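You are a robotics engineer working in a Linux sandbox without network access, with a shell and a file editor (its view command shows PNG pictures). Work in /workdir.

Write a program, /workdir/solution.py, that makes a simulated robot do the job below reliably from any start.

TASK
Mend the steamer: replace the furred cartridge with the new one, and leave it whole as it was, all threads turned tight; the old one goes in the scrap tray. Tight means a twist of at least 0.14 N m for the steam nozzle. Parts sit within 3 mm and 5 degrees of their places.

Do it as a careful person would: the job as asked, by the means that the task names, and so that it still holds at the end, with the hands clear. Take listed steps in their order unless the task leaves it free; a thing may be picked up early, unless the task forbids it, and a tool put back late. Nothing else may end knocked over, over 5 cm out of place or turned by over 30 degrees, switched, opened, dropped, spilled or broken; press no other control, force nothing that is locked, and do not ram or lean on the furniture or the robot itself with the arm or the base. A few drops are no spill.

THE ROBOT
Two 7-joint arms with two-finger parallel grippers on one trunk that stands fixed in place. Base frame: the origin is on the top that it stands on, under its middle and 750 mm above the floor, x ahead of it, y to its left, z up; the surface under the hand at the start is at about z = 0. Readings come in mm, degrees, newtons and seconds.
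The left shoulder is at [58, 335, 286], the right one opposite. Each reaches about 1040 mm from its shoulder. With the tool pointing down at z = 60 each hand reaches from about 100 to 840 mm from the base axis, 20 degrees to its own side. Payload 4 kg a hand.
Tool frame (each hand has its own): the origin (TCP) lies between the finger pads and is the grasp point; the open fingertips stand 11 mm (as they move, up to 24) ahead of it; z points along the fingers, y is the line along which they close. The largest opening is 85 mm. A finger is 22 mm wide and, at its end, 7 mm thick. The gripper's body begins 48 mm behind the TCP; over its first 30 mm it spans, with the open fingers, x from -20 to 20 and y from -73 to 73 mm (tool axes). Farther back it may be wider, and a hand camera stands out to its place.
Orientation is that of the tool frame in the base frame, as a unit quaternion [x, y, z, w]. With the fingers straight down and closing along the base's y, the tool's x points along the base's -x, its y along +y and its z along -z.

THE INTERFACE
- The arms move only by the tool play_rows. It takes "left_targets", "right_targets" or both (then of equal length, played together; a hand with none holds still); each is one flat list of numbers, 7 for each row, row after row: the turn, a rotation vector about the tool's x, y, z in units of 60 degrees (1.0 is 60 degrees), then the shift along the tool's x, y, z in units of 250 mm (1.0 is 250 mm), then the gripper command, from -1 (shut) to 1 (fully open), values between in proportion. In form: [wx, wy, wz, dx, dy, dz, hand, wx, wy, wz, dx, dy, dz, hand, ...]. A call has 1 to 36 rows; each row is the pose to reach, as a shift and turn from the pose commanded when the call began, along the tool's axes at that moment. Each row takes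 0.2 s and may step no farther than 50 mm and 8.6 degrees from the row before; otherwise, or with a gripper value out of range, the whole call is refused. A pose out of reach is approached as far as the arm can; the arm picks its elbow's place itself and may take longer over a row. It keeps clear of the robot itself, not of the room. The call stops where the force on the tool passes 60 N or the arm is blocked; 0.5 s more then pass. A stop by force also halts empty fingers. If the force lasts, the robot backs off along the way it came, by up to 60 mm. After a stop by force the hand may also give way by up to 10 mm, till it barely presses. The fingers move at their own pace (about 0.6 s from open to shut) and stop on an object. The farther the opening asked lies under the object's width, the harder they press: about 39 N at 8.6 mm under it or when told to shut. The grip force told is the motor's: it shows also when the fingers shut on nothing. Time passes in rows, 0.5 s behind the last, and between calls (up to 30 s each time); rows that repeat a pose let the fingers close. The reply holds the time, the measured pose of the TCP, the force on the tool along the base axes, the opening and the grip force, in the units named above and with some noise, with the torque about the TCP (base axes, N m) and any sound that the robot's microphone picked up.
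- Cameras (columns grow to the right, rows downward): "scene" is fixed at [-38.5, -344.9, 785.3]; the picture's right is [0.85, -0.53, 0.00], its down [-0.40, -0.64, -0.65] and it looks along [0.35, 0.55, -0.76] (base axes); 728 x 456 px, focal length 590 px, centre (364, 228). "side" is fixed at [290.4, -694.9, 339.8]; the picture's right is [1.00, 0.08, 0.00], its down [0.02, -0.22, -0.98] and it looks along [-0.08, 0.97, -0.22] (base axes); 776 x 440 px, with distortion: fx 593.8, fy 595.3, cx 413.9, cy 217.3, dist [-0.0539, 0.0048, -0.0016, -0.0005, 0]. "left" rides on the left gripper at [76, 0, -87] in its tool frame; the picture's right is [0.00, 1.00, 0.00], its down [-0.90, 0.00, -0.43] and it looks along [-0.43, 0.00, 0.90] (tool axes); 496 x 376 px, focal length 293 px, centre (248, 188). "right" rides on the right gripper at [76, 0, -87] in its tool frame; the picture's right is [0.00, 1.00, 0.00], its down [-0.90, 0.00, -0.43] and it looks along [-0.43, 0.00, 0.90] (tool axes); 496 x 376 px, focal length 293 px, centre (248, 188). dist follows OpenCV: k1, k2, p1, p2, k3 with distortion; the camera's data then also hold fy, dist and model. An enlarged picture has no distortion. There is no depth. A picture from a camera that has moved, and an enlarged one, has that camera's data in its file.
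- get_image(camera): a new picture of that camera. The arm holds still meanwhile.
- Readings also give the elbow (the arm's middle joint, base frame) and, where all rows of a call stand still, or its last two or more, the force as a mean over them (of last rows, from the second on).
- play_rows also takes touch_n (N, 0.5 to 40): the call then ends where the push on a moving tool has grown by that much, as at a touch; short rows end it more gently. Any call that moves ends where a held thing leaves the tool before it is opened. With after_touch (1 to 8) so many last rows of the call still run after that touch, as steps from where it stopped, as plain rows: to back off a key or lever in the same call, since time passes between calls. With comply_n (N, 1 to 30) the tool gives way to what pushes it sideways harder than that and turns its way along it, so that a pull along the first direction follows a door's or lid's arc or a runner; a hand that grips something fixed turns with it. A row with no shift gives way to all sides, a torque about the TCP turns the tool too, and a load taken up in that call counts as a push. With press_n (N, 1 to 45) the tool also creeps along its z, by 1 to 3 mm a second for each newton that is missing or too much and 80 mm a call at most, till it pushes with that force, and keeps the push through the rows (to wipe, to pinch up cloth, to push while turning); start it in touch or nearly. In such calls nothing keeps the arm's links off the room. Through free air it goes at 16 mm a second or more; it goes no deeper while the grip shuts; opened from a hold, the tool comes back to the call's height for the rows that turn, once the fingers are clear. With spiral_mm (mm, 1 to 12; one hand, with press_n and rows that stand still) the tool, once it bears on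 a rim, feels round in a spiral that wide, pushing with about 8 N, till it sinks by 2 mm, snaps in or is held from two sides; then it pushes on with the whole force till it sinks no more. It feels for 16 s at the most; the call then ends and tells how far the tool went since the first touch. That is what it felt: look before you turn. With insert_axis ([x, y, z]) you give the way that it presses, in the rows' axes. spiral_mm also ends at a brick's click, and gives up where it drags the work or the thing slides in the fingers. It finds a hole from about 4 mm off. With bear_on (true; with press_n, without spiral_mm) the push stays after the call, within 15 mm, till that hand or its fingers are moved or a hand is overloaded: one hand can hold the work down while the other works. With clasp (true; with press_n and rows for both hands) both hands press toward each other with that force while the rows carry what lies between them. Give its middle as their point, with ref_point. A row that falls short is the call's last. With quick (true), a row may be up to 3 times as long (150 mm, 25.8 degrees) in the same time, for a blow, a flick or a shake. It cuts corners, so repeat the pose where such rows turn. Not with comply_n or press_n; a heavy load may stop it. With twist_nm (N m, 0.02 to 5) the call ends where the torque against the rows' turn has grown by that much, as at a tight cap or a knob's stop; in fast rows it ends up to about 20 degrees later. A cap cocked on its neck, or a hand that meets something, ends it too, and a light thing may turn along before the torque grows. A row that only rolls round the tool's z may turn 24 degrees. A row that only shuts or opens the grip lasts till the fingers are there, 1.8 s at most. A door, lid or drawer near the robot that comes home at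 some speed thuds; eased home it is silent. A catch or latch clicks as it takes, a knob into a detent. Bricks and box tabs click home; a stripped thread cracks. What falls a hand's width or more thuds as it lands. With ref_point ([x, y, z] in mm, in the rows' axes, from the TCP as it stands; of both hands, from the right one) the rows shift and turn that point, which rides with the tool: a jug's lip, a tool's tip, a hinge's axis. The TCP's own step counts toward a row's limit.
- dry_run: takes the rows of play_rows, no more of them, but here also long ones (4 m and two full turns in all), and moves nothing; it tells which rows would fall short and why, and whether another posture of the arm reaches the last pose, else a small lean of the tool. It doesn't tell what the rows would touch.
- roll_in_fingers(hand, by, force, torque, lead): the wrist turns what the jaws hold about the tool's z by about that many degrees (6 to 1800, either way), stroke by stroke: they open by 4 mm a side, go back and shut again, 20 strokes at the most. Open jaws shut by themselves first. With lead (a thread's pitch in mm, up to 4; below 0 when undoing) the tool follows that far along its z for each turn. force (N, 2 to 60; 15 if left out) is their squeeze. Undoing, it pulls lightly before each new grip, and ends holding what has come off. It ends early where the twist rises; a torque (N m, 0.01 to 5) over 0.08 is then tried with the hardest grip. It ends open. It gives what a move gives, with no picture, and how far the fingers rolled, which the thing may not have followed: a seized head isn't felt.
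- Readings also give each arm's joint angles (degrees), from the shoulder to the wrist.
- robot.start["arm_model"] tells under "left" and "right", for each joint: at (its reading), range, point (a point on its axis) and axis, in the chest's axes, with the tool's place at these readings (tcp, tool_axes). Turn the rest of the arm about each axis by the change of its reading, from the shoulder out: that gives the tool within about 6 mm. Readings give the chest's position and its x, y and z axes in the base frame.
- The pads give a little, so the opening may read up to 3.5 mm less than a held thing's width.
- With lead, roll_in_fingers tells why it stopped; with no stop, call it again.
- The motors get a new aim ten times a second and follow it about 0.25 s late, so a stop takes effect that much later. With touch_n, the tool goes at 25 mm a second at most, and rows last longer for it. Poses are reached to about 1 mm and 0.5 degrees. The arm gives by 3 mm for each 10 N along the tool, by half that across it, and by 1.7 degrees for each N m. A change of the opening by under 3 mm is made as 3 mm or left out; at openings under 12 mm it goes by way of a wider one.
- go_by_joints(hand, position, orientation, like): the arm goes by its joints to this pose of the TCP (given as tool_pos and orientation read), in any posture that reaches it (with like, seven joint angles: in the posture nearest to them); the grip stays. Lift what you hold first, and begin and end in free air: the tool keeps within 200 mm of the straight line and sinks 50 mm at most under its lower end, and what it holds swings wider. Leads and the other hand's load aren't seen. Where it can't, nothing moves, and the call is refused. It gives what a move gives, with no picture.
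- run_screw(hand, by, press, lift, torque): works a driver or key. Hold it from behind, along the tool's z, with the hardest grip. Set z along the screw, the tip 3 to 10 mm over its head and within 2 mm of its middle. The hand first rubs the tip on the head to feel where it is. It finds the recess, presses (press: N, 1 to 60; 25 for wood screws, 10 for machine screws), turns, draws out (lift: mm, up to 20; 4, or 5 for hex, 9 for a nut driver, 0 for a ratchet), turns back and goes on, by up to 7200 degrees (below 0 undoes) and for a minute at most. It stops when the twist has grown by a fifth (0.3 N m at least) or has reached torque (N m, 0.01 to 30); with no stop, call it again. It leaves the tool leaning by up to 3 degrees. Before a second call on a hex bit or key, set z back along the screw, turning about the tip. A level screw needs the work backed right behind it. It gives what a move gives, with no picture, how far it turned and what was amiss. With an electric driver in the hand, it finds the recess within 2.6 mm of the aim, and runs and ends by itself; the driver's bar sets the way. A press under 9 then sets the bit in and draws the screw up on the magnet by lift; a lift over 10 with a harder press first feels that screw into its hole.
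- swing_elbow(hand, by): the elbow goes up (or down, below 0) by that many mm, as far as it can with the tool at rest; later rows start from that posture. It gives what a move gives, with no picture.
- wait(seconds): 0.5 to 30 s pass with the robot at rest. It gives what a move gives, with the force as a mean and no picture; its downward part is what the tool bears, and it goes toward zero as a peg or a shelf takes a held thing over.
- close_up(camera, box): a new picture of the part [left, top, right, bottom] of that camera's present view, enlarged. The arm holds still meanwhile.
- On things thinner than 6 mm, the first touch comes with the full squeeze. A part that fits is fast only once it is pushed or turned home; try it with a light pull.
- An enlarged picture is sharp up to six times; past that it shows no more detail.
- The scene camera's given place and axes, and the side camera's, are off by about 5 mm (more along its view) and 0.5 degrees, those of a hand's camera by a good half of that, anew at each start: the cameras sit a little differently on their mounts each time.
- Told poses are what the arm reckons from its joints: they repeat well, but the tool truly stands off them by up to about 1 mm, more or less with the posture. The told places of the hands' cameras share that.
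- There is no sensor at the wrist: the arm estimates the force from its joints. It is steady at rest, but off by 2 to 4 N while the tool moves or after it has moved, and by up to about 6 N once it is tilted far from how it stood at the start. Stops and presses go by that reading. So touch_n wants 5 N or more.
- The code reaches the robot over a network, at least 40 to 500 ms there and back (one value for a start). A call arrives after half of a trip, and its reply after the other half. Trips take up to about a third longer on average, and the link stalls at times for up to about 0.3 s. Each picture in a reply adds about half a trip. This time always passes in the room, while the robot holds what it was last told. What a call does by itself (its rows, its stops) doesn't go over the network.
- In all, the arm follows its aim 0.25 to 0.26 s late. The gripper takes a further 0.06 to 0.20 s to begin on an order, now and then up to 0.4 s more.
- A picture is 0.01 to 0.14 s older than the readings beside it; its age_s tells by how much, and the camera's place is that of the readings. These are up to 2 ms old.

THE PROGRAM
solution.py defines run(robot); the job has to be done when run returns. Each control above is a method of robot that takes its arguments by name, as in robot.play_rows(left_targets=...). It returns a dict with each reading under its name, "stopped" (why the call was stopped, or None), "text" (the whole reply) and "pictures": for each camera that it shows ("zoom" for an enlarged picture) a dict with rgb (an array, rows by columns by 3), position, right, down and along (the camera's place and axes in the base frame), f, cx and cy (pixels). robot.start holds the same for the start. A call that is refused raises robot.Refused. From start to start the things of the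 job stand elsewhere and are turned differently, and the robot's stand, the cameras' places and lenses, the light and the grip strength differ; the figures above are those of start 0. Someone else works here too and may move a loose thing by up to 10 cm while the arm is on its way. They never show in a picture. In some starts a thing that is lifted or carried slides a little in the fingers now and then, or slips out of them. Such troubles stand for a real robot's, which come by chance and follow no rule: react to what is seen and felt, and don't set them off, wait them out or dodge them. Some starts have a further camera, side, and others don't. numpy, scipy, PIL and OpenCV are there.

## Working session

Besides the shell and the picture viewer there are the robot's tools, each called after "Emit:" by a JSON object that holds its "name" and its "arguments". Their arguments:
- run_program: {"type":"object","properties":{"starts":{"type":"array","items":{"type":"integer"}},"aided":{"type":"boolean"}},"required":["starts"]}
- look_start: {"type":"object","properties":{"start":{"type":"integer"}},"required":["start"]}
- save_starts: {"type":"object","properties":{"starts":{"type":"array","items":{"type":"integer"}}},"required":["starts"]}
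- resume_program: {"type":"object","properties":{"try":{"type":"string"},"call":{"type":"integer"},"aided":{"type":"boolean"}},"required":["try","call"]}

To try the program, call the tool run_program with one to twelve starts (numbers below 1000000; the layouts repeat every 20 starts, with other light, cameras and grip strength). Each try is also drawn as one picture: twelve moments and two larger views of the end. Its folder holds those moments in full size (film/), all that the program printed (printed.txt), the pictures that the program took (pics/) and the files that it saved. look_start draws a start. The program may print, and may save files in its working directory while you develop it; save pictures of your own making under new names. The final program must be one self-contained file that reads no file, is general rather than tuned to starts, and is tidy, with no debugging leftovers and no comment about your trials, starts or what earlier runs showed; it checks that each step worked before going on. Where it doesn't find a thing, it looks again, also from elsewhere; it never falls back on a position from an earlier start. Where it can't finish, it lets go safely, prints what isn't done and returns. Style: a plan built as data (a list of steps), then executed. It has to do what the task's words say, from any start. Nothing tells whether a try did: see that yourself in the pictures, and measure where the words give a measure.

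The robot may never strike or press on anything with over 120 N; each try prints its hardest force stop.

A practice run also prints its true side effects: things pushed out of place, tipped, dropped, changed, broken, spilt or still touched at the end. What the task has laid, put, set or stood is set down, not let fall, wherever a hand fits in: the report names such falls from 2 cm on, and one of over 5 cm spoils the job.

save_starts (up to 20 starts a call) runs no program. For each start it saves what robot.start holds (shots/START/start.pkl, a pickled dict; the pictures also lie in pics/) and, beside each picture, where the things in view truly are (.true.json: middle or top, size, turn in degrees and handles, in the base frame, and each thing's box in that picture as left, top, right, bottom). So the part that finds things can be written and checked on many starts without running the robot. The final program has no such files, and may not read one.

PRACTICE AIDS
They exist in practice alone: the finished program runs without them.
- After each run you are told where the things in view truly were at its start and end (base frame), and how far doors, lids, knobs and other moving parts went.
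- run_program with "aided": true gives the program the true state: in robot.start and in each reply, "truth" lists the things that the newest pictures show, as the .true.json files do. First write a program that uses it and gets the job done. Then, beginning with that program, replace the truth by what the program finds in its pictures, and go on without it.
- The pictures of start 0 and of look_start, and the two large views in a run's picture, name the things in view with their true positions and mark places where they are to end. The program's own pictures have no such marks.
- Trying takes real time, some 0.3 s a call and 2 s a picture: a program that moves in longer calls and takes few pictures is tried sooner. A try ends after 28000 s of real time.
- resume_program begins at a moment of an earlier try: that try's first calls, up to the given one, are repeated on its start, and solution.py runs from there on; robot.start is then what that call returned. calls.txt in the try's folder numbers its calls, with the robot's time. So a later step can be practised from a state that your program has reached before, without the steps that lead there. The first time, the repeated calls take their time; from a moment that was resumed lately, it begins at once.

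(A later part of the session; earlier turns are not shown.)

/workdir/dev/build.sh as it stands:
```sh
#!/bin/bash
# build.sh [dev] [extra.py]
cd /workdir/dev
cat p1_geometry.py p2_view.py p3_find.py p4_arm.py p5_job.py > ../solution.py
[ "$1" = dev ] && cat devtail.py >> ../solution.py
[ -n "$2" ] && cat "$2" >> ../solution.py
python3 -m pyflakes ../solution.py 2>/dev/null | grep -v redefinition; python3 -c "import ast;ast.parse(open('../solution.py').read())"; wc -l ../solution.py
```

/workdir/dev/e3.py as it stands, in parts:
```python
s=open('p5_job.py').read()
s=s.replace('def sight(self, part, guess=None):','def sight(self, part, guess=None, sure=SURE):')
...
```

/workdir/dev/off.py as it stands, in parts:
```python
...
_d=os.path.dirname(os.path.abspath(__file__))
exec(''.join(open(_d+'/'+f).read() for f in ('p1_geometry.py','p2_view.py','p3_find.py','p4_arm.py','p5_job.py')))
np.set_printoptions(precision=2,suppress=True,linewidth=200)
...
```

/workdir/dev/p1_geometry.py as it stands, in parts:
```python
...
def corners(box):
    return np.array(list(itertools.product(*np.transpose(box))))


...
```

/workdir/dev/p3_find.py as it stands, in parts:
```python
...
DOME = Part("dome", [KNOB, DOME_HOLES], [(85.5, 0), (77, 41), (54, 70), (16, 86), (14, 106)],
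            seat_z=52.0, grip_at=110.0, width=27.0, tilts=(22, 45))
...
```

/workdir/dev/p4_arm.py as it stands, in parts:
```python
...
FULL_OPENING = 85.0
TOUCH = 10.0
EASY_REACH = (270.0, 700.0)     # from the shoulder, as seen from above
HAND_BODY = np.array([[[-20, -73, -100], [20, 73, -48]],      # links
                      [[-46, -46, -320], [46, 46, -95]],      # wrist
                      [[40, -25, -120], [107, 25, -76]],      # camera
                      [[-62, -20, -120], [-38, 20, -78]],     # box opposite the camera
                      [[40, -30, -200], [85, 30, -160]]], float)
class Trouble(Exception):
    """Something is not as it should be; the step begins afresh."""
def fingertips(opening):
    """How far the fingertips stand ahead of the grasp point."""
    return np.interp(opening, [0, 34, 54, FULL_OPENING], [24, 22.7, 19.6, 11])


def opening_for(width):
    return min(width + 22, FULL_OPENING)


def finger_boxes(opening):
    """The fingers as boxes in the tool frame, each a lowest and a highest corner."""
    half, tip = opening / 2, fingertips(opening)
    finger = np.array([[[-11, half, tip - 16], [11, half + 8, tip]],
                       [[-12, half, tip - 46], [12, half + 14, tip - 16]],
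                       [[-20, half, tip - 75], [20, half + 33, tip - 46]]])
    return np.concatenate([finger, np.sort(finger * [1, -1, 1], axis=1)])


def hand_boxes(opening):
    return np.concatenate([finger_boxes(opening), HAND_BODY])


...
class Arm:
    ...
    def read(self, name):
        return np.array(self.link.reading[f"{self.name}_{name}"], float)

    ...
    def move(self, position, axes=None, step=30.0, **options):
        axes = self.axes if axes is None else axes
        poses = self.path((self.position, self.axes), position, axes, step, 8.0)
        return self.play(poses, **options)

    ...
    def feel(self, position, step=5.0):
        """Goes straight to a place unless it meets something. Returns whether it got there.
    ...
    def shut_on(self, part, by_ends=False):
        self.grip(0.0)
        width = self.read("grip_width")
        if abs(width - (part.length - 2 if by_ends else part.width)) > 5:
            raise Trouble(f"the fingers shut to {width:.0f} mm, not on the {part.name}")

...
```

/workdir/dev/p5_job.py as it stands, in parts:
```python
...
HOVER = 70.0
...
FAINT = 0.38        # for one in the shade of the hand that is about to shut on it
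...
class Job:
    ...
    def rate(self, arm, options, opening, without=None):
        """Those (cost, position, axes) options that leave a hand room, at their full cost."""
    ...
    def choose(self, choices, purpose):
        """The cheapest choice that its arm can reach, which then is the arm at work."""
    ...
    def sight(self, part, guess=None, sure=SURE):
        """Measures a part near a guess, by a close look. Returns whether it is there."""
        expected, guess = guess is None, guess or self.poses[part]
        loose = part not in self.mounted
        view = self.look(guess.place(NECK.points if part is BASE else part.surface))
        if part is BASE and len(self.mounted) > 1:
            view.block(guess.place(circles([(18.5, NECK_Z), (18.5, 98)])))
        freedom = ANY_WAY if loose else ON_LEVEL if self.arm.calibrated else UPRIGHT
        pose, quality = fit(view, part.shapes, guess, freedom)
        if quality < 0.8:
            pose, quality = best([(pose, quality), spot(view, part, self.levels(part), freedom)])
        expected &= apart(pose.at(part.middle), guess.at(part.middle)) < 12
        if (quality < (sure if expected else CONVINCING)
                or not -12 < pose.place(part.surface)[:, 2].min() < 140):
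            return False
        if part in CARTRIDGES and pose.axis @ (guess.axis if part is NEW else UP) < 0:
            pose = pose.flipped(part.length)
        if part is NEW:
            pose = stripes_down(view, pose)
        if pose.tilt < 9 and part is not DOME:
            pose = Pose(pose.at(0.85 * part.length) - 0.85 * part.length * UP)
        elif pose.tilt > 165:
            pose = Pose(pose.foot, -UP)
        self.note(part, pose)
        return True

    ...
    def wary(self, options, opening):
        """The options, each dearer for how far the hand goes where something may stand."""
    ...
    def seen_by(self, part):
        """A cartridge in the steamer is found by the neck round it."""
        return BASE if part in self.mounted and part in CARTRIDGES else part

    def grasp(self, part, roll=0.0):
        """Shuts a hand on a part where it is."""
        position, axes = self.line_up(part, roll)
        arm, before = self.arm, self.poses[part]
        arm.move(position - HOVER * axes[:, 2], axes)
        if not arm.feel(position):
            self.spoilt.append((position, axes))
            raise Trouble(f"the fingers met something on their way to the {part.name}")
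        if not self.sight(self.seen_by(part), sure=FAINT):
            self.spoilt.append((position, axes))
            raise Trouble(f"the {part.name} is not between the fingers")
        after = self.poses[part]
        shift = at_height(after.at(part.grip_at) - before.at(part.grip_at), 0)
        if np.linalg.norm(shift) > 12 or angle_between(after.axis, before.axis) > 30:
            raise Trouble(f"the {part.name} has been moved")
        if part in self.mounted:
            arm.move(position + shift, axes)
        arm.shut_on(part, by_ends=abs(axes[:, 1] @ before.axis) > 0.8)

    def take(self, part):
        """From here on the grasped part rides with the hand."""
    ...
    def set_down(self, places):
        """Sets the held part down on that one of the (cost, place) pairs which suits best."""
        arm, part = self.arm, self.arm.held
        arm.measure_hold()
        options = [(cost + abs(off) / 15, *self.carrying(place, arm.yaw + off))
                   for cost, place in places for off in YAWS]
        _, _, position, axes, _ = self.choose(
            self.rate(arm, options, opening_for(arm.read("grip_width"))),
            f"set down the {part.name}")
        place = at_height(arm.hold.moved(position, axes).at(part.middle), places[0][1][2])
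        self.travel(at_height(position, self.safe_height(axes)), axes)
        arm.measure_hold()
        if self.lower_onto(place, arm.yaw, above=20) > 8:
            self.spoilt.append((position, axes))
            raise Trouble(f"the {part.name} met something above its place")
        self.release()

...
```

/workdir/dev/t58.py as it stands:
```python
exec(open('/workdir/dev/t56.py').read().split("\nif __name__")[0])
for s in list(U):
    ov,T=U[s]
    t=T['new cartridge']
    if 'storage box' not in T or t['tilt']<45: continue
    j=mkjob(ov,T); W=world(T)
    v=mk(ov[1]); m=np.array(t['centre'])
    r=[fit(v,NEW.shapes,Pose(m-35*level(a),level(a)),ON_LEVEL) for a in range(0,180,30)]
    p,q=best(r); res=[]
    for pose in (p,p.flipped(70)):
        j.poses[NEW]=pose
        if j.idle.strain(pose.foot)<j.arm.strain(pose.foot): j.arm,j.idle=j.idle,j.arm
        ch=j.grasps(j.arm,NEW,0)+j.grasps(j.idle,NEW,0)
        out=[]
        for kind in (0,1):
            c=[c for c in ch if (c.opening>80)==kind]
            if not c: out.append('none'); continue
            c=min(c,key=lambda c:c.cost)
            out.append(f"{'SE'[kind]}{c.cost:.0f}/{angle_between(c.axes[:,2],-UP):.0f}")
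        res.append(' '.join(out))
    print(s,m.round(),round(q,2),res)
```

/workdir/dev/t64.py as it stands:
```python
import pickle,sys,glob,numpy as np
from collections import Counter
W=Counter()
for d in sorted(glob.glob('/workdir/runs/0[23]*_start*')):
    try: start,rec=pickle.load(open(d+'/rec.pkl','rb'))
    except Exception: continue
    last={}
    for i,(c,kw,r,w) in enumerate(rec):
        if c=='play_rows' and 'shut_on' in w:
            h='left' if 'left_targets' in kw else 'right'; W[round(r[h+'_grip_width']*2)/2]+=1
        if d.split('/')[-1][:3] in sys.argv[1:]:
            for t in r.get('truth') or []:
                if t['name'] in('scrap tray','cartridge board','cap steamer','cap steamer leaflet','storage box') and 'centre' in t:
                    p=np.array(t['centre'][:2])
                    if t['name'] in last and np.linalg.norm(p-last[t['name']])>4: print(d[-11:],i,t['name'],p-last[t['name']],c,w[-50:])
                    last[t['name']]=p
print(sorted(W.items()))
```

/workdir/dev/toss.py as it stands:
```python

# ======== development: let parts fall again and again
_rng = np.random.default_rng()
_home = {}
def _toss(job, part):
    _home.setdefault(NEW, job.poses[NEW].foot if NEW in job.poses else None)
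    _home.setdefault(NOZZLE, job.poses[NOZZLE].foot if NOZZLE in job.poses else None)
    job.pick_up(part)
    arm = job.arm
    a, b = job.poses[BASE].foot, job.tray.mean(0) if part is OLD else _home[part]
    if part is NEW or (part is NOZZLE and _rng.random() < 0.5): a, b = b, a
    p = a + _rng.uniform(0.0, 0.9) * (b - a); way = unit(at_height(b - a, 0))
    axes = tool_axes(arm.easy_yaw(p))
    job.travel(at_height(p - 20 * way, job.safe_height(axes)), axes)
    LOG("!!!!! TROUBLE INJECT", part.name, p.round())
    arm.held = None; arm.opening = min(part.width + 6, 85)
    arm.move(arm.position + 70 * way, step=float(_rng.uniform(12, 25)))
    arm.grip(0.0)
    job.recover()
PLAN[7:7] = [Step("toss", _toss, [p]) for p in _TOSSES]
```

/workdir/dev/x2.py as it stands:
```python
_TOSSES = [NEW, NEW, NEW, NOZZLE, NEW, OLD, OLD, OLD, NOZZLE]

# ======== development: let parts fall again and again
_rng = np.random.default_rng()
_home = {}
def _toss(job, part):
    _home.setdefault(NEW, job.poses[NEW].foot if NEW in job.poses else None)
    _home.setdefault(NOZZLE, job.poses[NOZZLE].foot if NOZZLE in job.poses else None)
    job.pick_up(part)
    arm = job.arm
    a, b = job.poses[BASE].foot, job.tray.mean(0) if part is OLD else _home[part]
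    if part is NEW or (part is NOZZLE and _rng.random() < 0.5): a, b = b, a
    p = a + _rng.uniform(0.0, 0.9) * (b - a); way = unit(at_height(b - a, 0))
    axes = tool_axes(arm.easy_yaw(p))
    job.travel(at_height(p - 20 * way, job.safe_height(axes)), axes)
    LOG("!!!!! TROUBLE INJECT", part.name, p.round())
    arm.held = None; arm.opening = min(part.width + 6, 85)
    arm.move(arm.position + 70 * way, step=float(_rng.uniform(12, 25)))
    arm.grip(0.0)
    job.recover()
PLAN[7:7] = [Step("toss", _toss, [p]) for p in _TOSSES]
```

```bash
cd /workdir/dev; grep -H "shut_on.*w=\(30\.[0-9]\|35\.[0-9]\|34\.[89]\|70\.[89]\|71\.[0-9]\) " ../runs/0[23]*/log.txt | cut -c9-190; cat > e4.py <<'E'
s=open('p5_job.py').read()
def sub(a,b):
    global s
    assert s.count(a)==1,a
    s=s.replace(a,b)
sub("elif pose.tilt > 165:","elif pose.tilt > 171:")
sub('''        arm.move(position - HOVER * axes[:, 2], axes)
        if not arm.feel(position):
            self.spoilt.append((position, axes))
            raise Trouble(f"the fingers met something on their way to the {part.name}")
        if not self.sight(self.seen_by(part), sure=FAINT):
            self.spoilt.append((position, axes))
''','''        arm.move(position - HOVER * axes[:, 2], axes)
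        self.spoilt.append((position, axes))    # till the grasp has worked
        if not arm.feel(position):
            raise Trouble(f"the fingers met something on their way to the {part.name}")
        if not self.sight(self.seen_by(part), sure=FAINT):
''')
sub('''        arm.shut_on(part, by_ends=abs(axes[:, 1] @ before.axis) > 0.8)
''','''        arm.shut_on(part, by_ends=abs(axes[:, 1] @ before.axis) > 0.8)
        self.spoilt.pop()
''')
sub('''        _, _, position, axes, _ = self.choose(
            self.rate(arm, options, opening_for(arm.read("grip_width"))),
            f"set down the {part.name}")
''','''        opening = opening_for(arm.read("grip_width"))
        _, _, position, axes, _ = self.choose(self.rate(arm, self.wary(options, opening), opening),
                                              f"set down the {part.name}")
''')
open('p5_job.py','w').write(s)
s=open('p4_arm.py').read()
sub('''def finger_boxes(opening):
    """The fingers as boxes in the tool frame, each a lowest and a highest corner."""
    half, tip = opening / 2, fingertips(opening)
    finger = np.array([[[-11, half, tip - 16], [11, half + 8, tip]],
''','''def finger_boxes(opening, stroke=0.0):
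    """The fingers and their way inward as boxes in the tool frame, each given by two corners."""
    half, tip = opening / 2, fingertips(opening)
    finger = np.array([[[-11, half - stroke, tip - 16], [11, half + 8, tip]],
''')
sub("return np.concatenate([finger_boxes(opening), HAND_BODY])","return np.concatenate([finger_boxes(opening, stroke=PLAY), HAND_BODY])")
sub("return min(width + 22, FULL_OPENING)","return min(width + 2 * PLAY, FULL_OPENING)")
sub('''TOUCH = 10.0
''','''PLAY = 11.0                     # between an open finger and the part that it is to take
TOUCH = 10.0
''')
sub("if abs(width - (part.length - 2 if by_ends else part.width)) > 5:","if not -5 < width - (part.length if by_ends else part.width) < (4 if part is DOME else 1.7):")
open('p4_arm.py','w').write(s)
E
python3 e4.py; awk 'length>100' p[1345]*.py; sed -n 7,22p p3_find.py; grep -n "CARTRIDGE_PROFILE =\|^BASE\|NECK_Z" p3_find.py
```

```text
036_start80/log.txt:#286 pick_up>grasp>shut_on>grip l t=455.4 p=[271.2 -89.2 100.1] e=[-6.38 -3.65  3.1 ] y=117 l=[-0.62  0.52] F=[-4.6 -3.7 10.8] Tz=-0.07 w=30.4 q7=-23  
036_start88/log.txt:#174 pick_up>grasp>shut_on>grip r t=342.4 p=[295.9 217.7  26. ] e=[ 1.14 -0.26  0.81] y=-4 l=[ 3.91 11.69] F=[1.2 2.  0.4] Tz=0.19 w=70.8 q7=90  
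036_start97/log.txt:#201 pick_up>hand_over>shut_on>grip r t=331.2 p=[ 386.3 -161.2  242.5] e=[ 7.05 -7.08  3.27] y=87 l=[47.16 -5.49] F=[  8.7 -12.1  11.3] Tz=-0.21 w=35.1 q7=-45  
    def __init__(self, name, shapes, profile, seat_z=0.0, grip_at=0.0, width=0.0,
                 tilts=(90, 55)):
        self.name, self.shapes, self.middle = name, shapes, shapes[0].middle
        self.radius, self.length = np.max(profile, axis=0)
        shares = np.arange(0, len(profile) - 0.9, 1 / 8)
        self.surface = circles(np.column_stack(
            [np.interp(shares, range(len(profile)), column) for column in zip(*profile)]), 48)
        self.seat_z = seat_z        # its foot over the table in the whole steamer
        self.grip_at = grip_at      # the grasp point over its foot
        self.width = width          # between the fingers
        self.tilts = tilts          # how it may lie or lean when it does not stand


PLATE_Z, NECK_Z = 60.0, 72.0
NOZZLE_LOOSE_Z, THREAD_LEAD = 67.5, 3.0 / 360
TRAY_SIDES, TRAY_RIM_Z, TRAY_FLOOR_Z = (100.0, 120.0), 30.0, 4.0
20:PLATE_Z, NECK_Z = 60.0, 72.0
24:NECK = Shape("yellow", 0.04, [(22.7, 63), (22.7, 70), (21.6, NECK_Z)])
31:CARTRIDGE_PROFILE = [(17, 0), (17, 70), (0, 70)]
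33:BASE = Part("base", [NECK], [(95, 0), (95, 52), (80, PLATE_Z), (23, PLATE_Z), (23, NECK_Z)])
```

```bash
cd /workdir/dev; cat > e5.py <<'E'
s=open('p4_arm.py').read()
a=s.index("        if not -5 < width - (part.length if"); b=s.index("\n",a)
s=s[:a]+'''        expected, over = (part.length, 3.0) if by_ends else (part.width, 1.8)
        if not expected - 5 < width < expected + over:'''+s[b:]
open('p4_arm.py','w').write(s)
E
python3 e5.py; grep -n -A7 "def shut_on" p4_arm.py; grep -h "shut_on.*w=\(4[0-9]\|5[0-3]\)\." ../runs/0*/log.txt | cut -c1-150 | tail -5; python3 t58.py | cut -c1-70 | head -12
sed -i 's/arm.held = None; arm.opening = min(part.width + 6, 85)/arm.held = None; arm.opening = min(part.width + 3, 85)/; s/_rng.uniform(12, 25)/_rng.uniform(4, 20)/' toss.py
(echo '_TOSSES = [NEW, NOZZLE, NEW, NOZZLE, NEW, OLD, OLD, NOZZLE, OLD]'; cat toss.py) > x2.py; ./build.sh dev x2.py
```

```text
228:    def shut_on(self, part, by_ends=False):
229-        self.grip(0.0)
230-        width = self.read("grip_width")
231-        expected, over = (part.length, 3.0) if by_ends else (part.width, 1.8)
232-        if not expected - 5 < width < expected + over:
233-            raise Trouble(f"the fingers shut to {width:.0f} mm, not on the {part.name}")
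234-
235-    def let_go(self):
#219 screw_on>put_on>over_steamer>pick_up>grasp>shut_on>grip l t=369.4 p=[360.   80.2  35.2] e=[ 0.29 -0.06  0.23] y=140 l=[-0.04 -0.11] F=[-1.5 -0.1 
#241 screw_on>grasp>shut_on>grip l t=402.6 p=[195.7 -19.6 101.9] e=[ 0.26 -0.4   0.4 ] y=-161 l=[ 0.02 -0.11] F=[-1.2  0.1  0.2] Tz=0.15 w=53.9 q7=-78
#266 screw_on>run_down>grip_anew>shut_on>grip l t=461.5 p=[196.4 -19.3  94. ] e=[ 0.02 -0.01 -0.16] y=-161 l=[ 0.24 -0.08] F=[ 0.   0.3 -2.5] Tz=0.23 
#84 unscrew>grasp>shut_on>grip r t=132.3 p=[234.5  -9.1  94.4] e=[0.39 0.33 0.4 ] y=154 l=[ 0. -0.] F=[0.1 1.3 2.4] Tz=0.27 w=53.8 q7=-92  
#266 screw_on>run_down>grip_anew>shut_on>grip l t=442.1 p=[234.3  -9.1  97.3] e=[0.18 0.25 0.11] y=-155 l=[ 0.05 -0.22] F=[ 0.1 -0.8  1.3] Tz=-0.49 w=
16 [237. 292.  17.] 0.78 ['S1/0 E8/12', 'S18/0 E8/12']
18 [254. 120.  17.] 0.66 ['none E14/36', 'S-2/0 E14/36']
19 [227. 298.  17.] 0.85 ['S4/0 E10/12', 'S14/0 E10/12']
108 [299. 211.  33.] 0.58 ['S-5/0 E19/0', 'none E19/0']
114 [188. 118.  17.] 0.88 ['none E13/12', 'S2/15 E13/12']
118 [254. 120.  17.] 0.63 ['none E15/36', 'S-6/0 E15/36']
119 [227. 298.  17.] 0.78 ['S4/0 E9/12', 'S14/0 E9/12']
1 [116. 237.  17.] 0.83 ['none E19/48', 'S10/15 E19/48']
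6 [252. 169.  17.] 0.6 ['S4/0 E8/0', 'S-7/0 E8/0']
10 [121. 244.  17.] 0.81 ['none E20/36', 'S4/15 E20/36']
14 [188. 118.  17.] 0.92 ['none E14/12', 'S4/15 E14/12']
3 [294. 150.  17.] 0.64 ['S-5/0 E8/12', 'S-4/0 E8/12']
1736 ../solution.py
```

Emit:
{"name": "run_program", "arguments": {"starts": [81,83,85,86,89,94,96,97], "aided": true}}

```text
start 81: the program ran to its end; ended at 1041 s after 519 calls; force stops 0; side effects: new cartridge was dropped, not set down; steam nozzle was dropped, not set down; picture: runs/037_start81/film.png
truly, at the start (base frame, mm): cap steamer middle [196.0, -19.0, 36.0], turned -120.0 degrees; new cartridge middle [116.0, 237.0, 17.0], turned -85.0 degrees; steam dome middle [196.0, -19.0, 105.0], turned -120.0 degrees; scrap tray top [315.0, 299.0, 4.0], turned -94.0 degrees; cap steamer leaflet middle [558.0, 91.0, 133.0], turned -90.0 degrees; scrap tray middle [315.0, 299.0, 15.0], turned -94.0 degrees; box lid middle [263.0, 508.0, 100.0], turned -88.0 degrees; cartridge board middle [225.0, 176.0, 12.0], turned -83.0 degrees; baseball cap middle [294.0, 505.0, 74.0], its own corners [[165.0, 584.0, 38.0], [165.0, 441.0, 27.0], [373.0, 430.0, 60.0], [370.0, 566.0, 82.0]], 71% lying open; storage box middle [263.0, 508.0, 50.0], turned -88.0 degrees; spray bottle trigger middle [587.0, -451.0, 225.0], turned to -0.0 degrees (shut 0.0, open 20.0); baseball cap middle [272.0, 514.0, 49.0], its own corners [[123.0, 580.0, 15.0], [133.0, 430.0, 13.0], [343.0, 438.0, 15.0], [400.0, 607.0, 62.0]], 68% lying open
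truly, at the end (base frame, mm): cap steamer middle [196.0, -19.0, 36.0], turned -120.0 degrees; new cartridge middle [84.0, 214.0, 17.0], turned -84.0 degrees; steam nozzle middle [196.0, -19.0, 93.0], turned -120.0 degrees; steam dome middle [360.0, -160.0, 53.0], turned -120.0 degrees; scrap tray top [315.0, 299.0, 4.0], turned -94.0 degrees; box lid middle [263.0, 508.0, 100.0], turned -88.0 degrees; lid of the empty box middle [495.0, -665.0, 100.0], turned -92.0 degrees; baseball cap middle [294.0, 505.0, 74.0], its own corners [[165.0, 584.0, 38.0], [165.0, 441.0, 27.0], [373.0, 430.0, 60.0], [370.0, 566.0, 82.0]], 71% lying open; spray bottle trigger middle [587.0, -451.0, 225.0], turned to -0.0 degrees (shut 0.0, open 20.0); storage box middle [263.0, 508.0, 50.0], turned -88.0 degrees; lint roller roll middle [222.0, -607.0, 26.0], turned to 0.0 degrees (shut 0.0, open 360.0); baseball cap middle [272.0, 514.0, 49.0], its own corners [[123.0, 580.0, 15.0], [133.0, 430.0, 13.0], [343.0, 438.0, 15.0], [400.0, 607.0, 62.0]], 68% lying open; lint roller middle [215.0, -658.0, 26.0], turned 82.0 degrees; empty storage box middle [495.0, -665.0, 50.0], turned -92.0 degrees; sponge middle [390.0, -485.0, 16.0]; cap brush middle [209.0, -428.0, 16.0], turned -62.0 degrees
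truly, parts that move: spray bottle trigger turns from 0 (shut) to 20 (open) degrees: -0 at the start, -0 to -0 on the way, -0 at the end; lint roller roll turns from 0 (shut) to 360 (open) degrees: 0 at the start, 0 to 0 on the way, 0 at the end
set the nozzle aside: the nozzle has slipped out of the fingers
toss: the fingers met something on their way to the new cartridge
toss: something is in the way of the right arm
toss: the base is nowhere to be seen
toss: the base is nowhere to be seen
toss: the base is nowhere to be seen
toss: the base is nowhere to be seen
toss: the base is nowhere to be seen
toss: the base is nowhere to be seen
toss: the base is nowhere to be seen
toss: the base is nowhere to be seen
toss: the base is nowhere to be seen
toss: the base is nowhere to be seen
Not done: toss; toss; toss; toss; put the old cartridge in the scrap tray; push the new cartridge home; screw the nozzle on tight; press the dome on; see that the old cartridge is still in the tray; take the hands away

start 83: the program ran to its end; ended at 1248 s after 720 calls; force stops 0; side effects: steam nozzle was dropped, not set down; new cartridge was dropped, not set down; picture: runs/037_start83/film.png
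truly, at the start (base frame, mm): cap steamer middle [257.0, -61.0, 36.0], turned -94.0 degrees; new cartridge middle [294.0, 150.0, 17.0], turned 85.0 degrees; steam dome middle [257.0, -61.0, 105.0], turned -94.0 degrees; scrap tray top [367.0, 302.0, 4.0], turned -78.0 degrees; cap steamer leaflet middle [567.0, 41.0, 133.0], turned -93.0 degrees; scrap tray middle [367.0, 302.0, 15.0], turned -78.0 degrees; box lid middle [263.0, 508.0, 100.0], turned -88.0 degrees; cartridge board middle [197.0, 181.0, 12.0], turned -97.0 degrees; spray bottle middle [600.0, -485.0, 135.0], turned -70.0 degrees; baseball cap middle [294.0, 505.0, 74.0], its own corners [[165.0, 584.0, 38.0], [165.0, 441.0, 27.0], [373.0, 430.0, 60.0], [370.0, 566.0, 82.0]], 71% lying open; sponge middle [390.0, -485.0, 16.0]
truly, at the end (base frame, mm): cap steamer middle [257.0, -61.0, 36.0], turned -95.0 degrees; new cartridge middle [257.0, -60.0, 62.0], turned 82.0 degrees; steam dome middle [257.0, -61.0, 105.0], turned -95.0 degrees; furred cartridge middle [368.0, 300.0, 39.0], turned -160.0 degrees; scrap tray top [367.0, 302.0, 4.0], turned -78.0 degrees; box lid middle [263.0, 508.0, 100.0], turned -88.0 degrees; lid of the empty box middle [495.0, -665.0, 100.0], turned -92.0 degrees; baseball cap middle [294.0, 505.0, 74.0], its own corners [[165.0, 584.0, 38.0], [165.0, 441.0, 27.0], [373.0, 430.0, 60.0], [370.0, 566.0, 82.0]], 71% lying open; storage box middle [263.0, 508.0, 50.0], turned -88.0 degrees; lint roller roll middle [222.0, -607.0, 26.0], turned to 0.0 degrees (shut 0.0, open 360.0); baseball cap middle [272.0, 514.0, 49.0], its own corners [[123.0, 580.0, 15.0], [133.0, 430.0, 13.0], [343.0, 438.0, 15.0], [400.0, 607.0, 62.0]], 68% lying open; lint roller middle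 [215.0, -658.0, 26.0], turned 82.0 degrees; empty storage box middle [495.0, -665.0, 50.0], turned -92.0 degrees; sponge middle [390.0, -485.0, 16.0]; cap brush middle [209.0, -428.0, 16.0], turned -62.0 degrees; spray bottle middle [600.0, -485.0, 135.0], turned -70.0 degrees
truly, parts that move: lint roller roll turns from 0 (shut) to 360 (open) degrees: 0 at the start, 0 to 0 on the way, 0 at the end; spray bottle trigger turns from 0 (shut) to 20 (open) degrees: -0 at the start, -0 to -0 on the way, -0 at the end
toss: the fingers shut to 41 mm, not on the nozzle
toss: something is in the way of the left arm
The steamer is mended.

start 85: the program ran to its end; ended at 891 s after 476 calls; force stops 0; side effects: new cartridge was dropped, not set down; picture: runs/037_start85/film.png
truly, at the start (base frame, mm): cap steamer middle [275.0, -15.0, 36.0], turned -49.0 degrees; new cartridge middle [226.0, 261.0, 43.0], turned -95.0 degrees; steam dome middle [275.0, -15.0, 105.0], turned -49.0 degrees; scrap tray top [356.0, 299.0, 4.0], turned -73.0 degrees; cap steamer leaflet middle [542.0, 64.0, 133.0], turned -90.0 degrees; scrap tray middle [356.0, 299.0, 15.0], turned -73.0 degrees; box lid middle [263.0, 558.0, 100.0], turned -88.0 degrees; baseball cap middle [294.0, 555.0, 74.0], its own corners [[165.0, 634.0, 38.0], [165.0, 491.0, 27.0], [373.0, 480.0, 60.0], [370.0, 616.0, 82.0]], 71% lying open; storage box middle [263.0, 558.0, 50.0], turned -88.0 degrees; baseball cap middle [272.0, 564.0, 49.0], its own corners [[123.0, 630.0, 15.0], [133.0, 480.0, 13.0], [343.0, 488.0, 15.0], [400.0, 657.0, 62.0]], 68% lying open; spray bottle trigger middle [587.0, -401.0, 225.0], turned to -0.0 degrees (shut 0.0, open 20.0); cartridge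 board middle [189.0, 237.0, 12.0], turned -100.0 degrees
truly, at the end (base frame, mm): cap steamer middle [275.0, -15.0, 36.0], turned -49.0 degrees; new cartridge middle [238.0, 328.0, 17.0], turned -12.0 degrees; steam nozzle middle [275.0, -15.0, 93.0], turned 157.0 degrees; steam dome middle [360.0, -239.0, 53.0], turned -49.0 degrees; scrap tray top [357.0, 299.0, 4.0], turned -73.0 degrees; box lid middle [263.0, 558.0, 100.0], turned -88.0 degrees; lid of the empty box middle [495.0, -615.0, 100.0], turned -92.0 degrees; baseball cap middle [294.0, 555.0, 74.0], its own corners [[165.0, 634.0, 38.0], [165.0, 491.0, 27.0], [373.0, 480.0, 60.0], [370.0, 616.0, 82.0]], 71% lying open; storage box middle [263.0, 558.0, 50.0], turned -88.0 degrees; baseball cap middle [272.0, 564.0, 49.0], its own corners [[123.0, 630.0, 15.0], [133.0, 480.0, 13.0], [343.0, 488.0, 15.0], [400.0, 657.0, 62.0]], 68% lying open; spray bottle trigger middle [587.0, -401.0, 225.0], turned to -0.0 degrees (shut 0.0, open 20.0); lint roller middle [215.0, -608.0, 26.0], turned 82.0 degrees; lint roller roll middle [222.0, -557.0, 26.0], turned to 0.0 degrees (shut 0.0, open 360.0); empty storage box middle [495.0, -615.0, 50.0], turned -92.0 degrees; sponge middle [390.0, -435.0, 16.0]; spray bottle middle [600.0, -435.0, 135.0], turned -70.0 degrees
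truly, parts that move: spray bottle trigger turns from 0 (shut) to 20 (open) degrees: -0 at the start, -0 to -0 on the way, -0 at the end; lint roller roll turns from 0 (shut) to 360 (open) degrees: 0 at the start, 0 to 0 on the way, 0 at the end
toss: the base is nowhere to be seen
toss: the base is nowhere to be seen
toss: the base is nowhere to be seen
toss: the base is nowhere to be seen
toss: the base is nowhere to be seen
toss: the base is nowhere to be seen
toss: the base is nowhere to be seen
toss: the base is nowhere to be seen
toss: the base is nowhere to be seen
toss: the base is nowhere to be seen
Not done: toss; toss; toss; toss; put the old cartridge in the scrap tray; push the new cartridge home; screw the nozzle on tight; press the dome on; see that the old cartridge is still in the tray; take the hands away

start 86: the program ran to its end; ended at 1197 s after 722 calls; force stops 0; side effects: old cartridge was dropped, not set down; new cartridge was dropped, not set down; picture: runs/037_start86/film.png
truly, at the start (base frame, mm): cap steamer middle [226.0, 10.0, 36.0], turned -102.0 degrees; new cartridge middle [252.0, 169.0, 17.0], turned -124.0 degrees; steam dome middle [226.0, 10.0, 105.0], turned -102.0 degrees; scrap tray top [358.0, 285.0, 4.0], turned -73.0 degrees; cap steamer leaflet middle [570.0, -23.0, 133.0], turned -94.0 degrees; box lid middle [263.0, 508.0, 100.0], turned -88.0 degrees; scrap tray middle [358.0, 285.0, 15.0], turned -73.0 degrees; baseball cap middle [294.0, 505.0, 74.0], its own corners [[165.0, 584.0, 38.0], [165.0, 441.0, 27.0], [373.0, 430.0, 60.0], [370.0, 566.0, 82.0]], 71% lying open; storage box middle [263.0, 508.0, 50.0], turned -88.0 degrees; cartridge board middle [180.0, 228.0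, 12.0], turned -124.0 degrees; baseball cap middle [272.0, 514.0, 49.0], its own corners [[123.0, 580.0, 15.0], [133.0, 430.0, 13.0], [343.0, 438.0, 15.0], [400.0, 607.0, 62.0]], 68% lying open
truly, at the end (base frame, mm): cap steamer middle [226.0, 10.0, 36.0], turned -102.0 degrees; new cartridge middle [227.0, 10.0, 62.0], turned -175.0 degrees; steam dome middle [226.0, 10.0, 105.0], turned -102.0 degrees; furred cartridge middle [362.0, 285.0, 39.0], turned -32.0 degrees; scrap tray top [361.0, 286.0, 4.0], turned -72.0 degrees; box lid middle [263.0, 508.0, 100.0], turned -88.0 degrees; lid of the empty box middle [495.0, -665.0, 100.0], turned -92.0 degrees; baseball cap middle [294.0, 505.0, 74.0], its own corners [[165.0, 584.0, 38.0], [165.0, 441.0, 27.0], [373.0, 430.0, 60.0], [370.0, 566.0, 82.0]], 71% lying open; spray bottle trigger middle [587.0, -451.0, 225.0], turned to -0.0 degrees (shut 0.0, open 20.0); storage box middle [263.0, 508.0, 50.0], turned -88.0 degrees; lint roller roll middle [222.0, -607.0, 26.0], turned to 0.0 degrees (shut 0.0, open 360.0); baseball cap middle [272.0, 514.0, 49.0], its own corners [[123.0, 580.0, 15.0], [133.0, 430.0, 13.0], [343.0, 438.0, 15.0], [400.0, 607.0, 62.0]], 68% lying open; lint roller middle [215.0, -658.0, 26.0], turned 82.0 degrees; empty storage box middle [495.0, -665.0, 50.0], turned -92.0 degrees; sponge middle [390.0, -485.0, 16.0]; cap brush middle [209.0, -428.0, 16.0], turned -62.0 degrees
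truly, parts that move: spray bottle trigger turns from 0 (shut) to 20 (open) degrees: -0 at the start, -0 to -0 on the way, -0 at the end; lint roller roll turns from 0 (shut) to 360 (open) degrees: 0 at the start, 0 to 0 on the way, 0 at the end
push the new cartridge home: something is in the way of the left arm
The steamer is mended.

start 89: the program ran to its end; ended at 1719 s after 901 calls; force stops 0; side effects: new cartridge was dropped, not set down; steam nozzle was dropped, not set down; picture: runs/037_start89/film.png
truly, at the start (base frame, mm): cap steamer middle [230.0, 21.0, 36.0], turned -131.0 degrees; new cartridge middle [184.0, 339.0, 43.0], turned 114.0 degrees; steam dome middle [230.0, 21.0, 105.0], turned -131.0 degrees; scrap tray top [356.0, 359.0, 4.0], turned -84.0 degrees; box lid middle [263.0, 608.0, 100.0], turned -88.0 degrees; baseball cap middle [294.0, 605.0, 74.0], its own corners [[165.0, 684.0, 38.0], [165.0, 541.0, 27.0], [373.0, 530.0, 60.0], [370.0, 666.0, 82.0]], 71% lying open; scrap tray middle [356.0, 359.0, 15.0], turned -84.0 degrees; storage box middle [263.0, 608.0, 50.0], turned -88.0 degrees; cap steamer leaflet middle [571.0, 150.0, 133.0], turned -86.0 degrees; baseball cap middle [272.0, 614.0, 49.0], its own corners [[123.0, 680.0, 15.0], [133.0, 530.0, 13.0], [343.0, 538.0, 15.0], [400.0, 707.0, 62.0]], 68% lying open; cartridge board middle [225.0, 320.0, 12.0], turned -76.0 degrees; spray bottle trigger middle [587.0, -351.0, 225.0], turned to -0.0 degrees (shut 0.0, open 20.0)
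truly, at the end (base frame, mm): cap steamer middle [230.0, 21.0, 36.0], turned -131.0 degrees; new cartridge middle [230.0, 20.0, 62.0], turned 81.0 degrees; steam dome middle [230.0, 21.0, 105.0], turned -131.0 degrees; furred cartridge middle [363.0, 357.0, 39.0], turned 46.0 degrees; scrap tray top [363.0, 357.0, 4.0], turned -82.0 degrees; box lid middle [263.0, 608.0, 100.0], turned -88.0 degrees; baseball cap middle [294.0, 605.0, 74.0], its own corners [[165.0, 684.0, 38.0], [165.0, 541.0, 27.0], [373.0, 530.0, 60.0], [370.0, 666.0, 82.0]], 71% lying open; lid of the empty box middle [495.0, -565.0, 100.0], turned -92.0 degrees; storage box middle [263.0, 608.0, 50.0], turned -88.0 degrees; baseball cap middle [272.0, 614.0, 49.0], its own corners [[123.0, 680.0, 15.0], [133.0, 530.0, 13.0], [343.0, 538.0, 15.0], [400.0, 707.0, 62.0]], 68% lying open; lint roller middle [215.0, -558.0, 26.0], turned 82.0 degrees; empty storage box middle [495.0, -565.0, 50.0], turned -92.0 degrees; lint roller roll middle [222.0, -507.0, 26.0], turned to 0.0 degrees (shut 0.0, open 360.0); spray bottle trigger middle [587.0, -351.0, 225.0], turned to -0.0 degrees (shut 0.0, open 20.0); sponge middle [390.0, -385.0, 16.0]
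truly, parts that move: spray bottle trigger turns from 0 (shut) to 20 (open) degrees: -0 at the start, -0 to -0 on the way, -0 at the end; lint roller roll turns from 0 (shut) to 360 (open) degrees: 0 at the start, 0 to 0 on the way, 0 at the end
toss: the nozzle has been moved
toss: the fingers shut to 40 mm, not on the nozzle
toss: the nozzle is nowhere to be seen
toss: the nozzle has been moved
toss: the nozzle has been moved
screw the nozzle on tight: the nozzle is nowhere to be seen
screw the nozzle on tight: the nozzle is nowhere to be seen
screw the nozzle on tight: the nozzle does not stay where it was seen
The steamer is mended.

start 94: the program ran to its end; ended at 998 s after 587 calls; force stops 0; side effects: old cartridge was dropped, not set down; new cartridge was dropped, not set down; steam nozzle was dropped, not set down; picture: runs/037_start94/film.png
truly, at the start (base frame, mm): cap steamer middle [234.0, -9.0, 36.0], turned -103.0 degrees; new cartridge middle [188.0, 118.0, 17.0], turned -33.0 degrees; steam dome middle [234.0, -9.0, 105.0], turned -103.0 degrees; scrap tray top [356.0, 256.0, 4.0], turned -106.0 degrees; cap steamer leaflet middle [556.0, 34.0, 133.0], turned -84.0 degrees; box lid middle [263.0, 508.0, 100.0], turned -88.0 degrees; spray bottle trigger middle [587.0, -451.0, 225.0], turned to -0.0 degrees (shut 0.0, open 20.0); scrap tray middle [356.0, 256.0, 15.0], turned -106.0 degrees; baseball cap middle [294.0, 505.0, 74.0], its own corners [[165.0, 584.0, 38.0], [165.0, 441.0, 27.0], [373.0, 430.0, 60.0], [370.0, 566.0, 82.0]], 71% lying open; storage box middle [263.0, 508.0, 50.0], turned -88.0 degrees; baseball cap middle [272.0, 514.0, 49.0], its own corners [[123.0, 580.0, 15.0], [133.0, 430.0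, 13.0], [343.0, 438.0, 15.0], [400.0, 607.0, 62.0]], 68% lying open; cartridge board middle [213.0, 212.0, 12.0], turned -117.0 degrees; spray bottle middle [600.0, -485.0, 135.0], turned -70.0 degrees
truly, at the end (base frame, mm): cap steamer middle [234.0, -9.0, 36.0], turned -103.0 degrees; new cartridge middle [378.0, 147.0, 17.0], turned -173.0 degrees; steam nozzle middle [419.0, 148.0, 27.0], turned -95.0 degrees; steam dome middle [320.0, -229.0, 53.0], turned -107.0 degrees; furred cartridge middle [268.0, 138.0, 17.0], turned -58.0 degrees; scrap tray top [356.0, 256.0, 4.0], turned -106.0 degrees; box lid middle [263.0, 508.0, 100.0], turned -88.0 degrees; lid of the empty box middle [495.0, -665.0, 100.0], turned -92.0 degrees; baseball cap middle [294.0, 505.0, 74.0], its own corners [[165.0, 584.0, 38.0], [165.0, 441.0, 27.0], [373.0, 430.0, 60.0], [370.0, 566.0, 82.0]], 71% lying open; spray bottle trigger middle [587.0, -451.0, 225.0], turned to -0.0 degrees (shut 0.0, open 20.0); storage box middle [263.0, 508.0, 50.0], turned -88.0 degrees; baseball cap middle [272.0, 514.0, 49.0], its own corners [[123.0, 580.0, 15.0], [133.0, 430.0, 13.0], [343.0, 438.0, 15.0], [400.0, 607.0, 62.0]], 68% lying open; lint roller roll middle [222.0, -607.0, 26.0], turned to 0.0 degrees (shut 0.0, open 360.0); lint roller middle [215.0, -658.0, 26.0], turned 82.0 degrees; empty storage box middle [495.0, -665.0, 50.0], turned -92.0 degrees; sponge middle [390.0, -485.0, 16.0]
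truly, parts that move: spray bottle trigger turns from 0 (shut) to 20 (open) degrees: -0 at the start, -0 to -0 on the way, -0 at the end; lint roller roll turns from 0 (shut) to 360 (open) degrees: 0 at the start, 0 to 0 on the way, 0 at the end
toss: the old cartridge does not stay where it was seen
toss: the old cartridge does not stay where it was seen
toss: the old cartridge does not stay where it was seen
toss: the old cartridge does not stay where it was seen
toss: the old cartridge does not stay where it was seen
toss: the old cartridge does not stay where it was seen
toss: the old cartridge does not stay where it was seen
toss: the old cartridge does not stay where it was seen
toss: the old cartridge does not stay where it was seen
toss: the old cartridge does not stay where it was seen
Not done: toss; toss; toss; put the old cartridge in the scrap tray; push the new cartridge home; screw the nozzle on tight; press the dome on; see that the old cartridge is still in the tray; take the hands away

start 96: the program ran to its end; ended at 1359 s after 840 calls; force stops 0; side effects: old cartridge was dropped, not set down; new cartridge was dropped, not set down; picture: runs/037_start96/film.png
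truly, at the start (base frame, mm): cap steamer middle [291.0, -40.0, 36.0], turned -88.0 degrees; new cartridge middle [237.0, 292.0, 17.0], turned 169.0 degrees; steam dome middle [291.0, -40.0, 105.0], turned -88.0 degrees; scrap tray top [346.0, 290.0, 4.0], turned -78.0 degrees; cap steamer leaflet middle [546.0, 98.0, 133.0], turned -95.0 degrees; scrap tray middle [346.0, 290.0, 15.0], turned -78.0 degrees; box lid middle [263.0, 508.0, 100.0], turned -88.0 degrees; spray bottle trigger middle [587.0, -451.0, 225.0], turned to -0.0 degrees (shut 0.0, open 20.0); baseball cap middle [294.0, 505.0, 74.0], its own corners [[165.0, 584.0, 38.0], [165.0, 441.0, 27.0], [373.0, 430.0, 60.0], [370.0, 566.0, 82.0]], 71% lying open; storage box middle [263.0, 508.0, 50.0], turned -88.0 degrees; cartridge board middle [201.0, 190.0, 12.0], turned -99.0 degrees; baseball cap middle [272.0, 514.0, 49.0], its own corners [[123.0, 580.0, 15.0], [133.0, 430.0, 13.0], [343.0, 438.0, 15.0], [400.0, 607.0, 62.0]], 68% lying open
truly, at the end (base frame, mm): cap steamer middle [291.0, -40.0, 36.0], turned -88.0 degrees; new cartridge middle [290.0, -40.0, 62.0], turned -109.0 degrees; steam nozzle middle [484.0, -463.0, 28.0], turned 151.0 degrees; steam dome middle [380.0, -259.0, 53.0], turned -88.0 degrees; furred cartridge middle [347.0, 288.0, 39.0], turned -93.0 degrees; scrap tray top [346.0, 290.0, 4.0], turned -78.0 degrees; box lid middle [263.0, 508.0, 100.0], turned -88.0 degrees; lid of the empty box middle [495.0, -665.0, 100.0], turned -92.0 degrees; baseball cap middle [294.0, 505.0, 74.0], its own corners [[165.0, 584.0, 38.0], [165.0, 441.0, 27.0], [373.0, 430.0, 60.0], [370.0, 566.0, 82.0]], 71% lying open; spray bottle trigger middle [587.0, -451.0, 225.0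], turned to -0.0 degrees (shut 0.0, open 20.0); storage box middle [263.0, 508.0, 50.0], turned -88.0 degrees; lint roller roll middle [222.0, -607.0, 26.0], turned to 0.0 degrees (shut 0.0, open 360.0); baseball cap middle [272.0, 514.0, 49.0], its own corners [[123.0, 580.0, 15.0], [133.0, 430.0, 13.0], [343.0, 438.0, 15.0], [400.0, 607.0, 62.0]], 68% lying open; lint roller middle [215.0, -658.0, 26.0], turned 82.0 degrees; empty storage box middle [495.0, -665.0, 50.0], turned -92.0 degrees; sponge middle [391.0, -487.0, 16.0]
truly, parts that move: spray bottle trigger turns from 0 (shut) to 20 (open) degrees: -0 at the start, -0 to -0 on the way, -0 at the end; lint roller roll turns from 0 (shut) to 360 (open) degrees: 0 at the start, 0 to 0 on the way, 0 at the end
screw the nozzle on tight: the nozzle is nowhere to be seen
screw the nozzle on tight: the nozzle is nowhere to be seen
screw the nozzle on tight: the nozzle is nowhere to be seen
screw the nozzle on tight: the nozzle is nowhere to be seen
screw the nozzle on tight: the nozzle is nowhere to be seen
screw the nozzle on tight: the nozzle is nowhere to be seen
screw the nozzle on tight: the nozzle is nowhere to be seen
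screw the nozzle on tight: the nozzle is nowhere to be seen
screw the nozzle on tight: the nozzle is nowhere to be seen
screw the nozzle on tight: the nozzle is nowhere to be seen
Not done: screw the nozzle on tight; press the dome on; see that the old cartridge is still in the tray; take the hands away

start 97: the program ran to its end; ended at 585 s after 386 calls; force stops 0; side effects: old cartridge was dropped, not set down; new cartridge was dropped, not set down; steam nozzle was dropped, not set down; picture: runs/037_start97/film.png
truly, at the start (base frame, mm): cap steamer middle [281.0, -44.0, 36.0], turned -149.0 degrees; new cartridge middle [264.0, 249.0, 43.0], turned -88.0 degrees; steam dome middle [281.0, -44.0, 105.0], turned -149.0 degrees; scrap tray top [370.0, 254.0, 4.0], turned -97.0 degrees; scrap tray middle [370.0, 254.0, 15.0], turned -97.0 degrees; cap steamer leaflet middle [547.0, 1.0, 133.0], turned -88.0 degrees; cartridge board middle [226.0, 229.0, 12.0], turned -107.0 degrees; box lid middle [263.0, 508.0, 100.0], turned -88.0 degrees; baseball cap middle [294.0, 505.0, 74.0], its own corners [[165.0, 584.0, 38.0], [165.0, 441.0, 27.0], [373.0, 430.0, 60.0], [370.0, 566.0, 82.0]], 71% lying open; storage box middle [263.0, 508.0, 50.0], turned -88.0 degrees; baseball cap middle [272.0, 514.0, 49.0], its own corners [[123.0, 580.0, 15.0], [133.0, 430.0, 13.0], [343.0, 438.0, 15.0], [400.0, 607.0, 62.0]], 68% lying open; baseball cap middle [269.0, 514.0, 46.0], its own corners [[133.0, 586.0, 6.0], [139.0, 432.0, 6.0], [347.0, 453.0, 14.0], [348.0, 589.0, 16.0]], 70% lying open; spray bottle middle [600.0, -485.0, 135.0], turned -70.0 degrees
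truly, at the end (base frame, mm): cap steamer middle [281.0, -43.0, 36.0], turned -149.0 degrees; new cartridge middle [327.0, 76.0, 17.0], turned 86.0 degrees; steam nozzle middle [56.0, 205.0, 28.0], turned -138.0 degrees; steam dome middle [340.0, -271.0, 53.0], turned -149.0 degrees; furred cartridge middle [327.0, 199.0, 17.0], turned -177.0 degrees; scrap tray top [407.0, 282.0, 4.0], turned -109.0 degrees; box lid middle [265.0, 524.0, 100.0], turned -87.0 degrees; lid of the empty box middle [495.0, -665.0, 100.0], turned -92.0 degrees; baseball cap middle [296.0, 514.0, 73.0], its own corners [[167.0, 593.0, 37.0], [168.0, 450.0, 24.0], [376.0, 445.0, 60.0], [372.0, 576.0, 83.0]], 71% lying open; storage box middle [265.0, 524.0, 50.0], turned -87.0 degrees; baseball cap middle [275.0, 525.0, 49.0], its own corners [[126.0, 588.0, 15.0], [137.0, 439.0, 12.0], [347.0, 450.0, 15.0], [408.0, 621.0, 56.0]], 68% lying open; lint roller roll middle [222.0, -607.0, 26.0], turned to 0.0 degrees (shut 0.0, open 360.0); baseball cap middle [272.0, 526.0, 45.0], its own corners [[135.0, 596.0, 6.0], [143.0, 442.0, 6.0], [350.0, 466.0, 14.0], [350.0, 601.0, 16.0]], 69% lying open; lint roller middle [215.0, -658.0, 26.0], turned 82.0 degrees; empty storage box middle [495.0, -665.0, 50.0], turned -92.0 degrees; sponge middle [390.0, -485.0, 16.0]
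truly, parts that move: lint roller roll turns from 0 (shut) to 360 (open) degrees: 0 at the start, 0 to 0 on the way, 0 at the end
toss: there is no way to take the old cartridge
toss: there is no way to take the old cartridge
toss: there is no way to take the old cartridge
toss: there is no way to take the old cartridge
toss: there is no way to take the old cartridge
toss: there is no way to take the old cartridge
toss: there is no way to take the old cartridge
toss: there is no way to take the old cartridge
toss: there is no way to take the old cartridge
toss: there is no way to take the old cartridge
Not done: toss; toss; toss; put the old cartridge in the scrap tray; push the new cartridge home; screw the nozzle on tight; press the dome on; see that the old cartridge is still in the tray; take the hands away
```

```bash
cd /workdir/dev; python3 t64.py 037 | grep -v "play_rows $" | cut -c1-150 | head -24; grep "SIGHT\|CHOICE\|TROUBLE" ../runs/037_start94/log.txt | tail -12 | cut -c1-170; echo; grep "SIGHT\|CHOICE\|TROUBLE" ../runs/037_start97/log.txt | tail -42 | head -14 | cut -c1-170
```

```text
037_start81 306 cartridge board [-8. -1.] play_rows pick_up>grasp>shut_on>grip
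037_start89 336 cap steamer leaflet [ 5. -1.] play_rows pick_up>grasp>feel
037_start89 358 scrap tray [ 6. -4.] play_rows pick_up>grasp>shut_on>grip
037_start97 288 storage box [1. 5.] play_rows pick_up>grasp>feel
[(0.0, 4), (26.0, 43), (26.5, 149), (30.5, 1), (33.0, 4), (33.5, 221), (34.0, 161), (35.0, 1), (36.5, 1), (39.5, 1), (41.0, 1), (54.0, 120), (54.5, 60
!!!!! TROUBLE the old cartridge does not stay where it was seen
   CHOICE take the old cartridge right 1.0 [281.35 146.31  28.68] opening 56.0 tilt 0
   SIGHT old cartridge True 1 1.0 1.0 [268.1  137.64  16.61] tilt=89.6 TRUE c=[268.0, 138.0, 17.0] tilt=90 yaw=-58.0
   CHOICE take the old cartridge right 8.3 [267.31 138.79  23.21] opening 85.0 tilt 12
   SIGHT old cartridge True 1 0.98 0.98 [268.59 138.12  16.56] tilt=89.8 TRUE c=[268.0, 138.0, 17.0] tilt=90 yaw=-58.0
   CHOICE take the old cartridge right 1.4 [281.26 146.22  28.5 ] opening 56.0 tilt 0
   SIGHT old cartridge True 1 1.0 1.0 [268.22 137.62  16.65] tilt=89.6 TRUE c=[268.0, 138.0, 17.0] tilt=90 yaw=-58.0
   CHOICE take the old cartridge right 8.3 [267.42 138.78  23.25] opening 85.0 tilt 12
   SIGHT old cartridge True 1 0.99 0.99 [268.69 138.3   16.9 ] tilt=89.7 TRUE c=[268.0, 138.0, 17.0] tilt=90 yaw=-58.0
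   CHOICE take the old cartridge right 0.6 [281.36 146.41  28.83] opening 56.0 tilt 0
   SIGHT old cartridge True 1 1.0 1.0 [268.23 137.68  16.79] tilt=89.6 TRUE c=[268.0, 138.0, 17.0] tilt=90 yaw=-58.0
!!!!! TROUBLE the old cartridge does not stay where it was seen

   CHOICE take the nozzle left -14.0 [186.43  52.26  35.54] opening 76.5 tilt 0
   SIGHT nozzle True 1 0.89 0.89 [186.48  51.9   26.92] tilt=0.0 TRUE c=[185.0, 53.0, 26.0] tilt=0 yaw=-177.0
   SIGHT nozzle True 81 0.7 0.7 [186.32  52.31  25.39] tilt=0.0 TRUE c=[185.0, 53.0, 26.0] tilt=0 yaw=-177.0
!!!!! TROUBLE INJECT nozzle [201.  46.   0.]
   SIGHT new cartridge False 1 0.0 0.0 TRUE c=[273.0, 356.0, 17.0] tilt=90 yaw=-64.0
   SIGHT new cartridge False 1 0.0 0.0 TRUE c=[273.0, 356.0, 17.0] tilt=90 yaw=-64.0
   SIGHT new cartridge False 1 0.0 0.0 TRUE c=[273.0, 356.0, 17.0] tilt=90 yaw=-64.0
   SIGHT new cartridge True 1 1.0 1.0 [274.94 355.86  18.55] tilt=90.1 TRUE c=[273.0, 356.0, 17.0] tilt=90 yaw=-64.0
   CHOICE get near the new cartridge right -4.5 [336.02 289.76 165.  ] opening 55.6 tilt 0
   SIGHT new cartridge True 1 0.96 0.96 [273.09 356.64  17.16] tilt=86.6 TRUE c=[273.0, 356.0, 17.0] tilt=90 yaw=-64.0
   CHOICE take the new cartridge right 14.3 [258.83 350.06  28.24] opening 56.0 tilt 4
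   SIGHT new cartridge True 1 1.0 1.0 [272.15 356.63  20.06] tilt=94.3 TRUE c=[273.0, 356.0, 17.0] tilt=90 yaw=-64.0
   SIGHT new cartridge True 1 0.99 0.99 [273.37 356.62  17.38] tilt=90.6 TRUE c=[273.0, 356.0, 17.0] tilt=90 yaw=-64.0
!!!!! TROUBLE INJECT new cartridge [273. 106.   6.]
```

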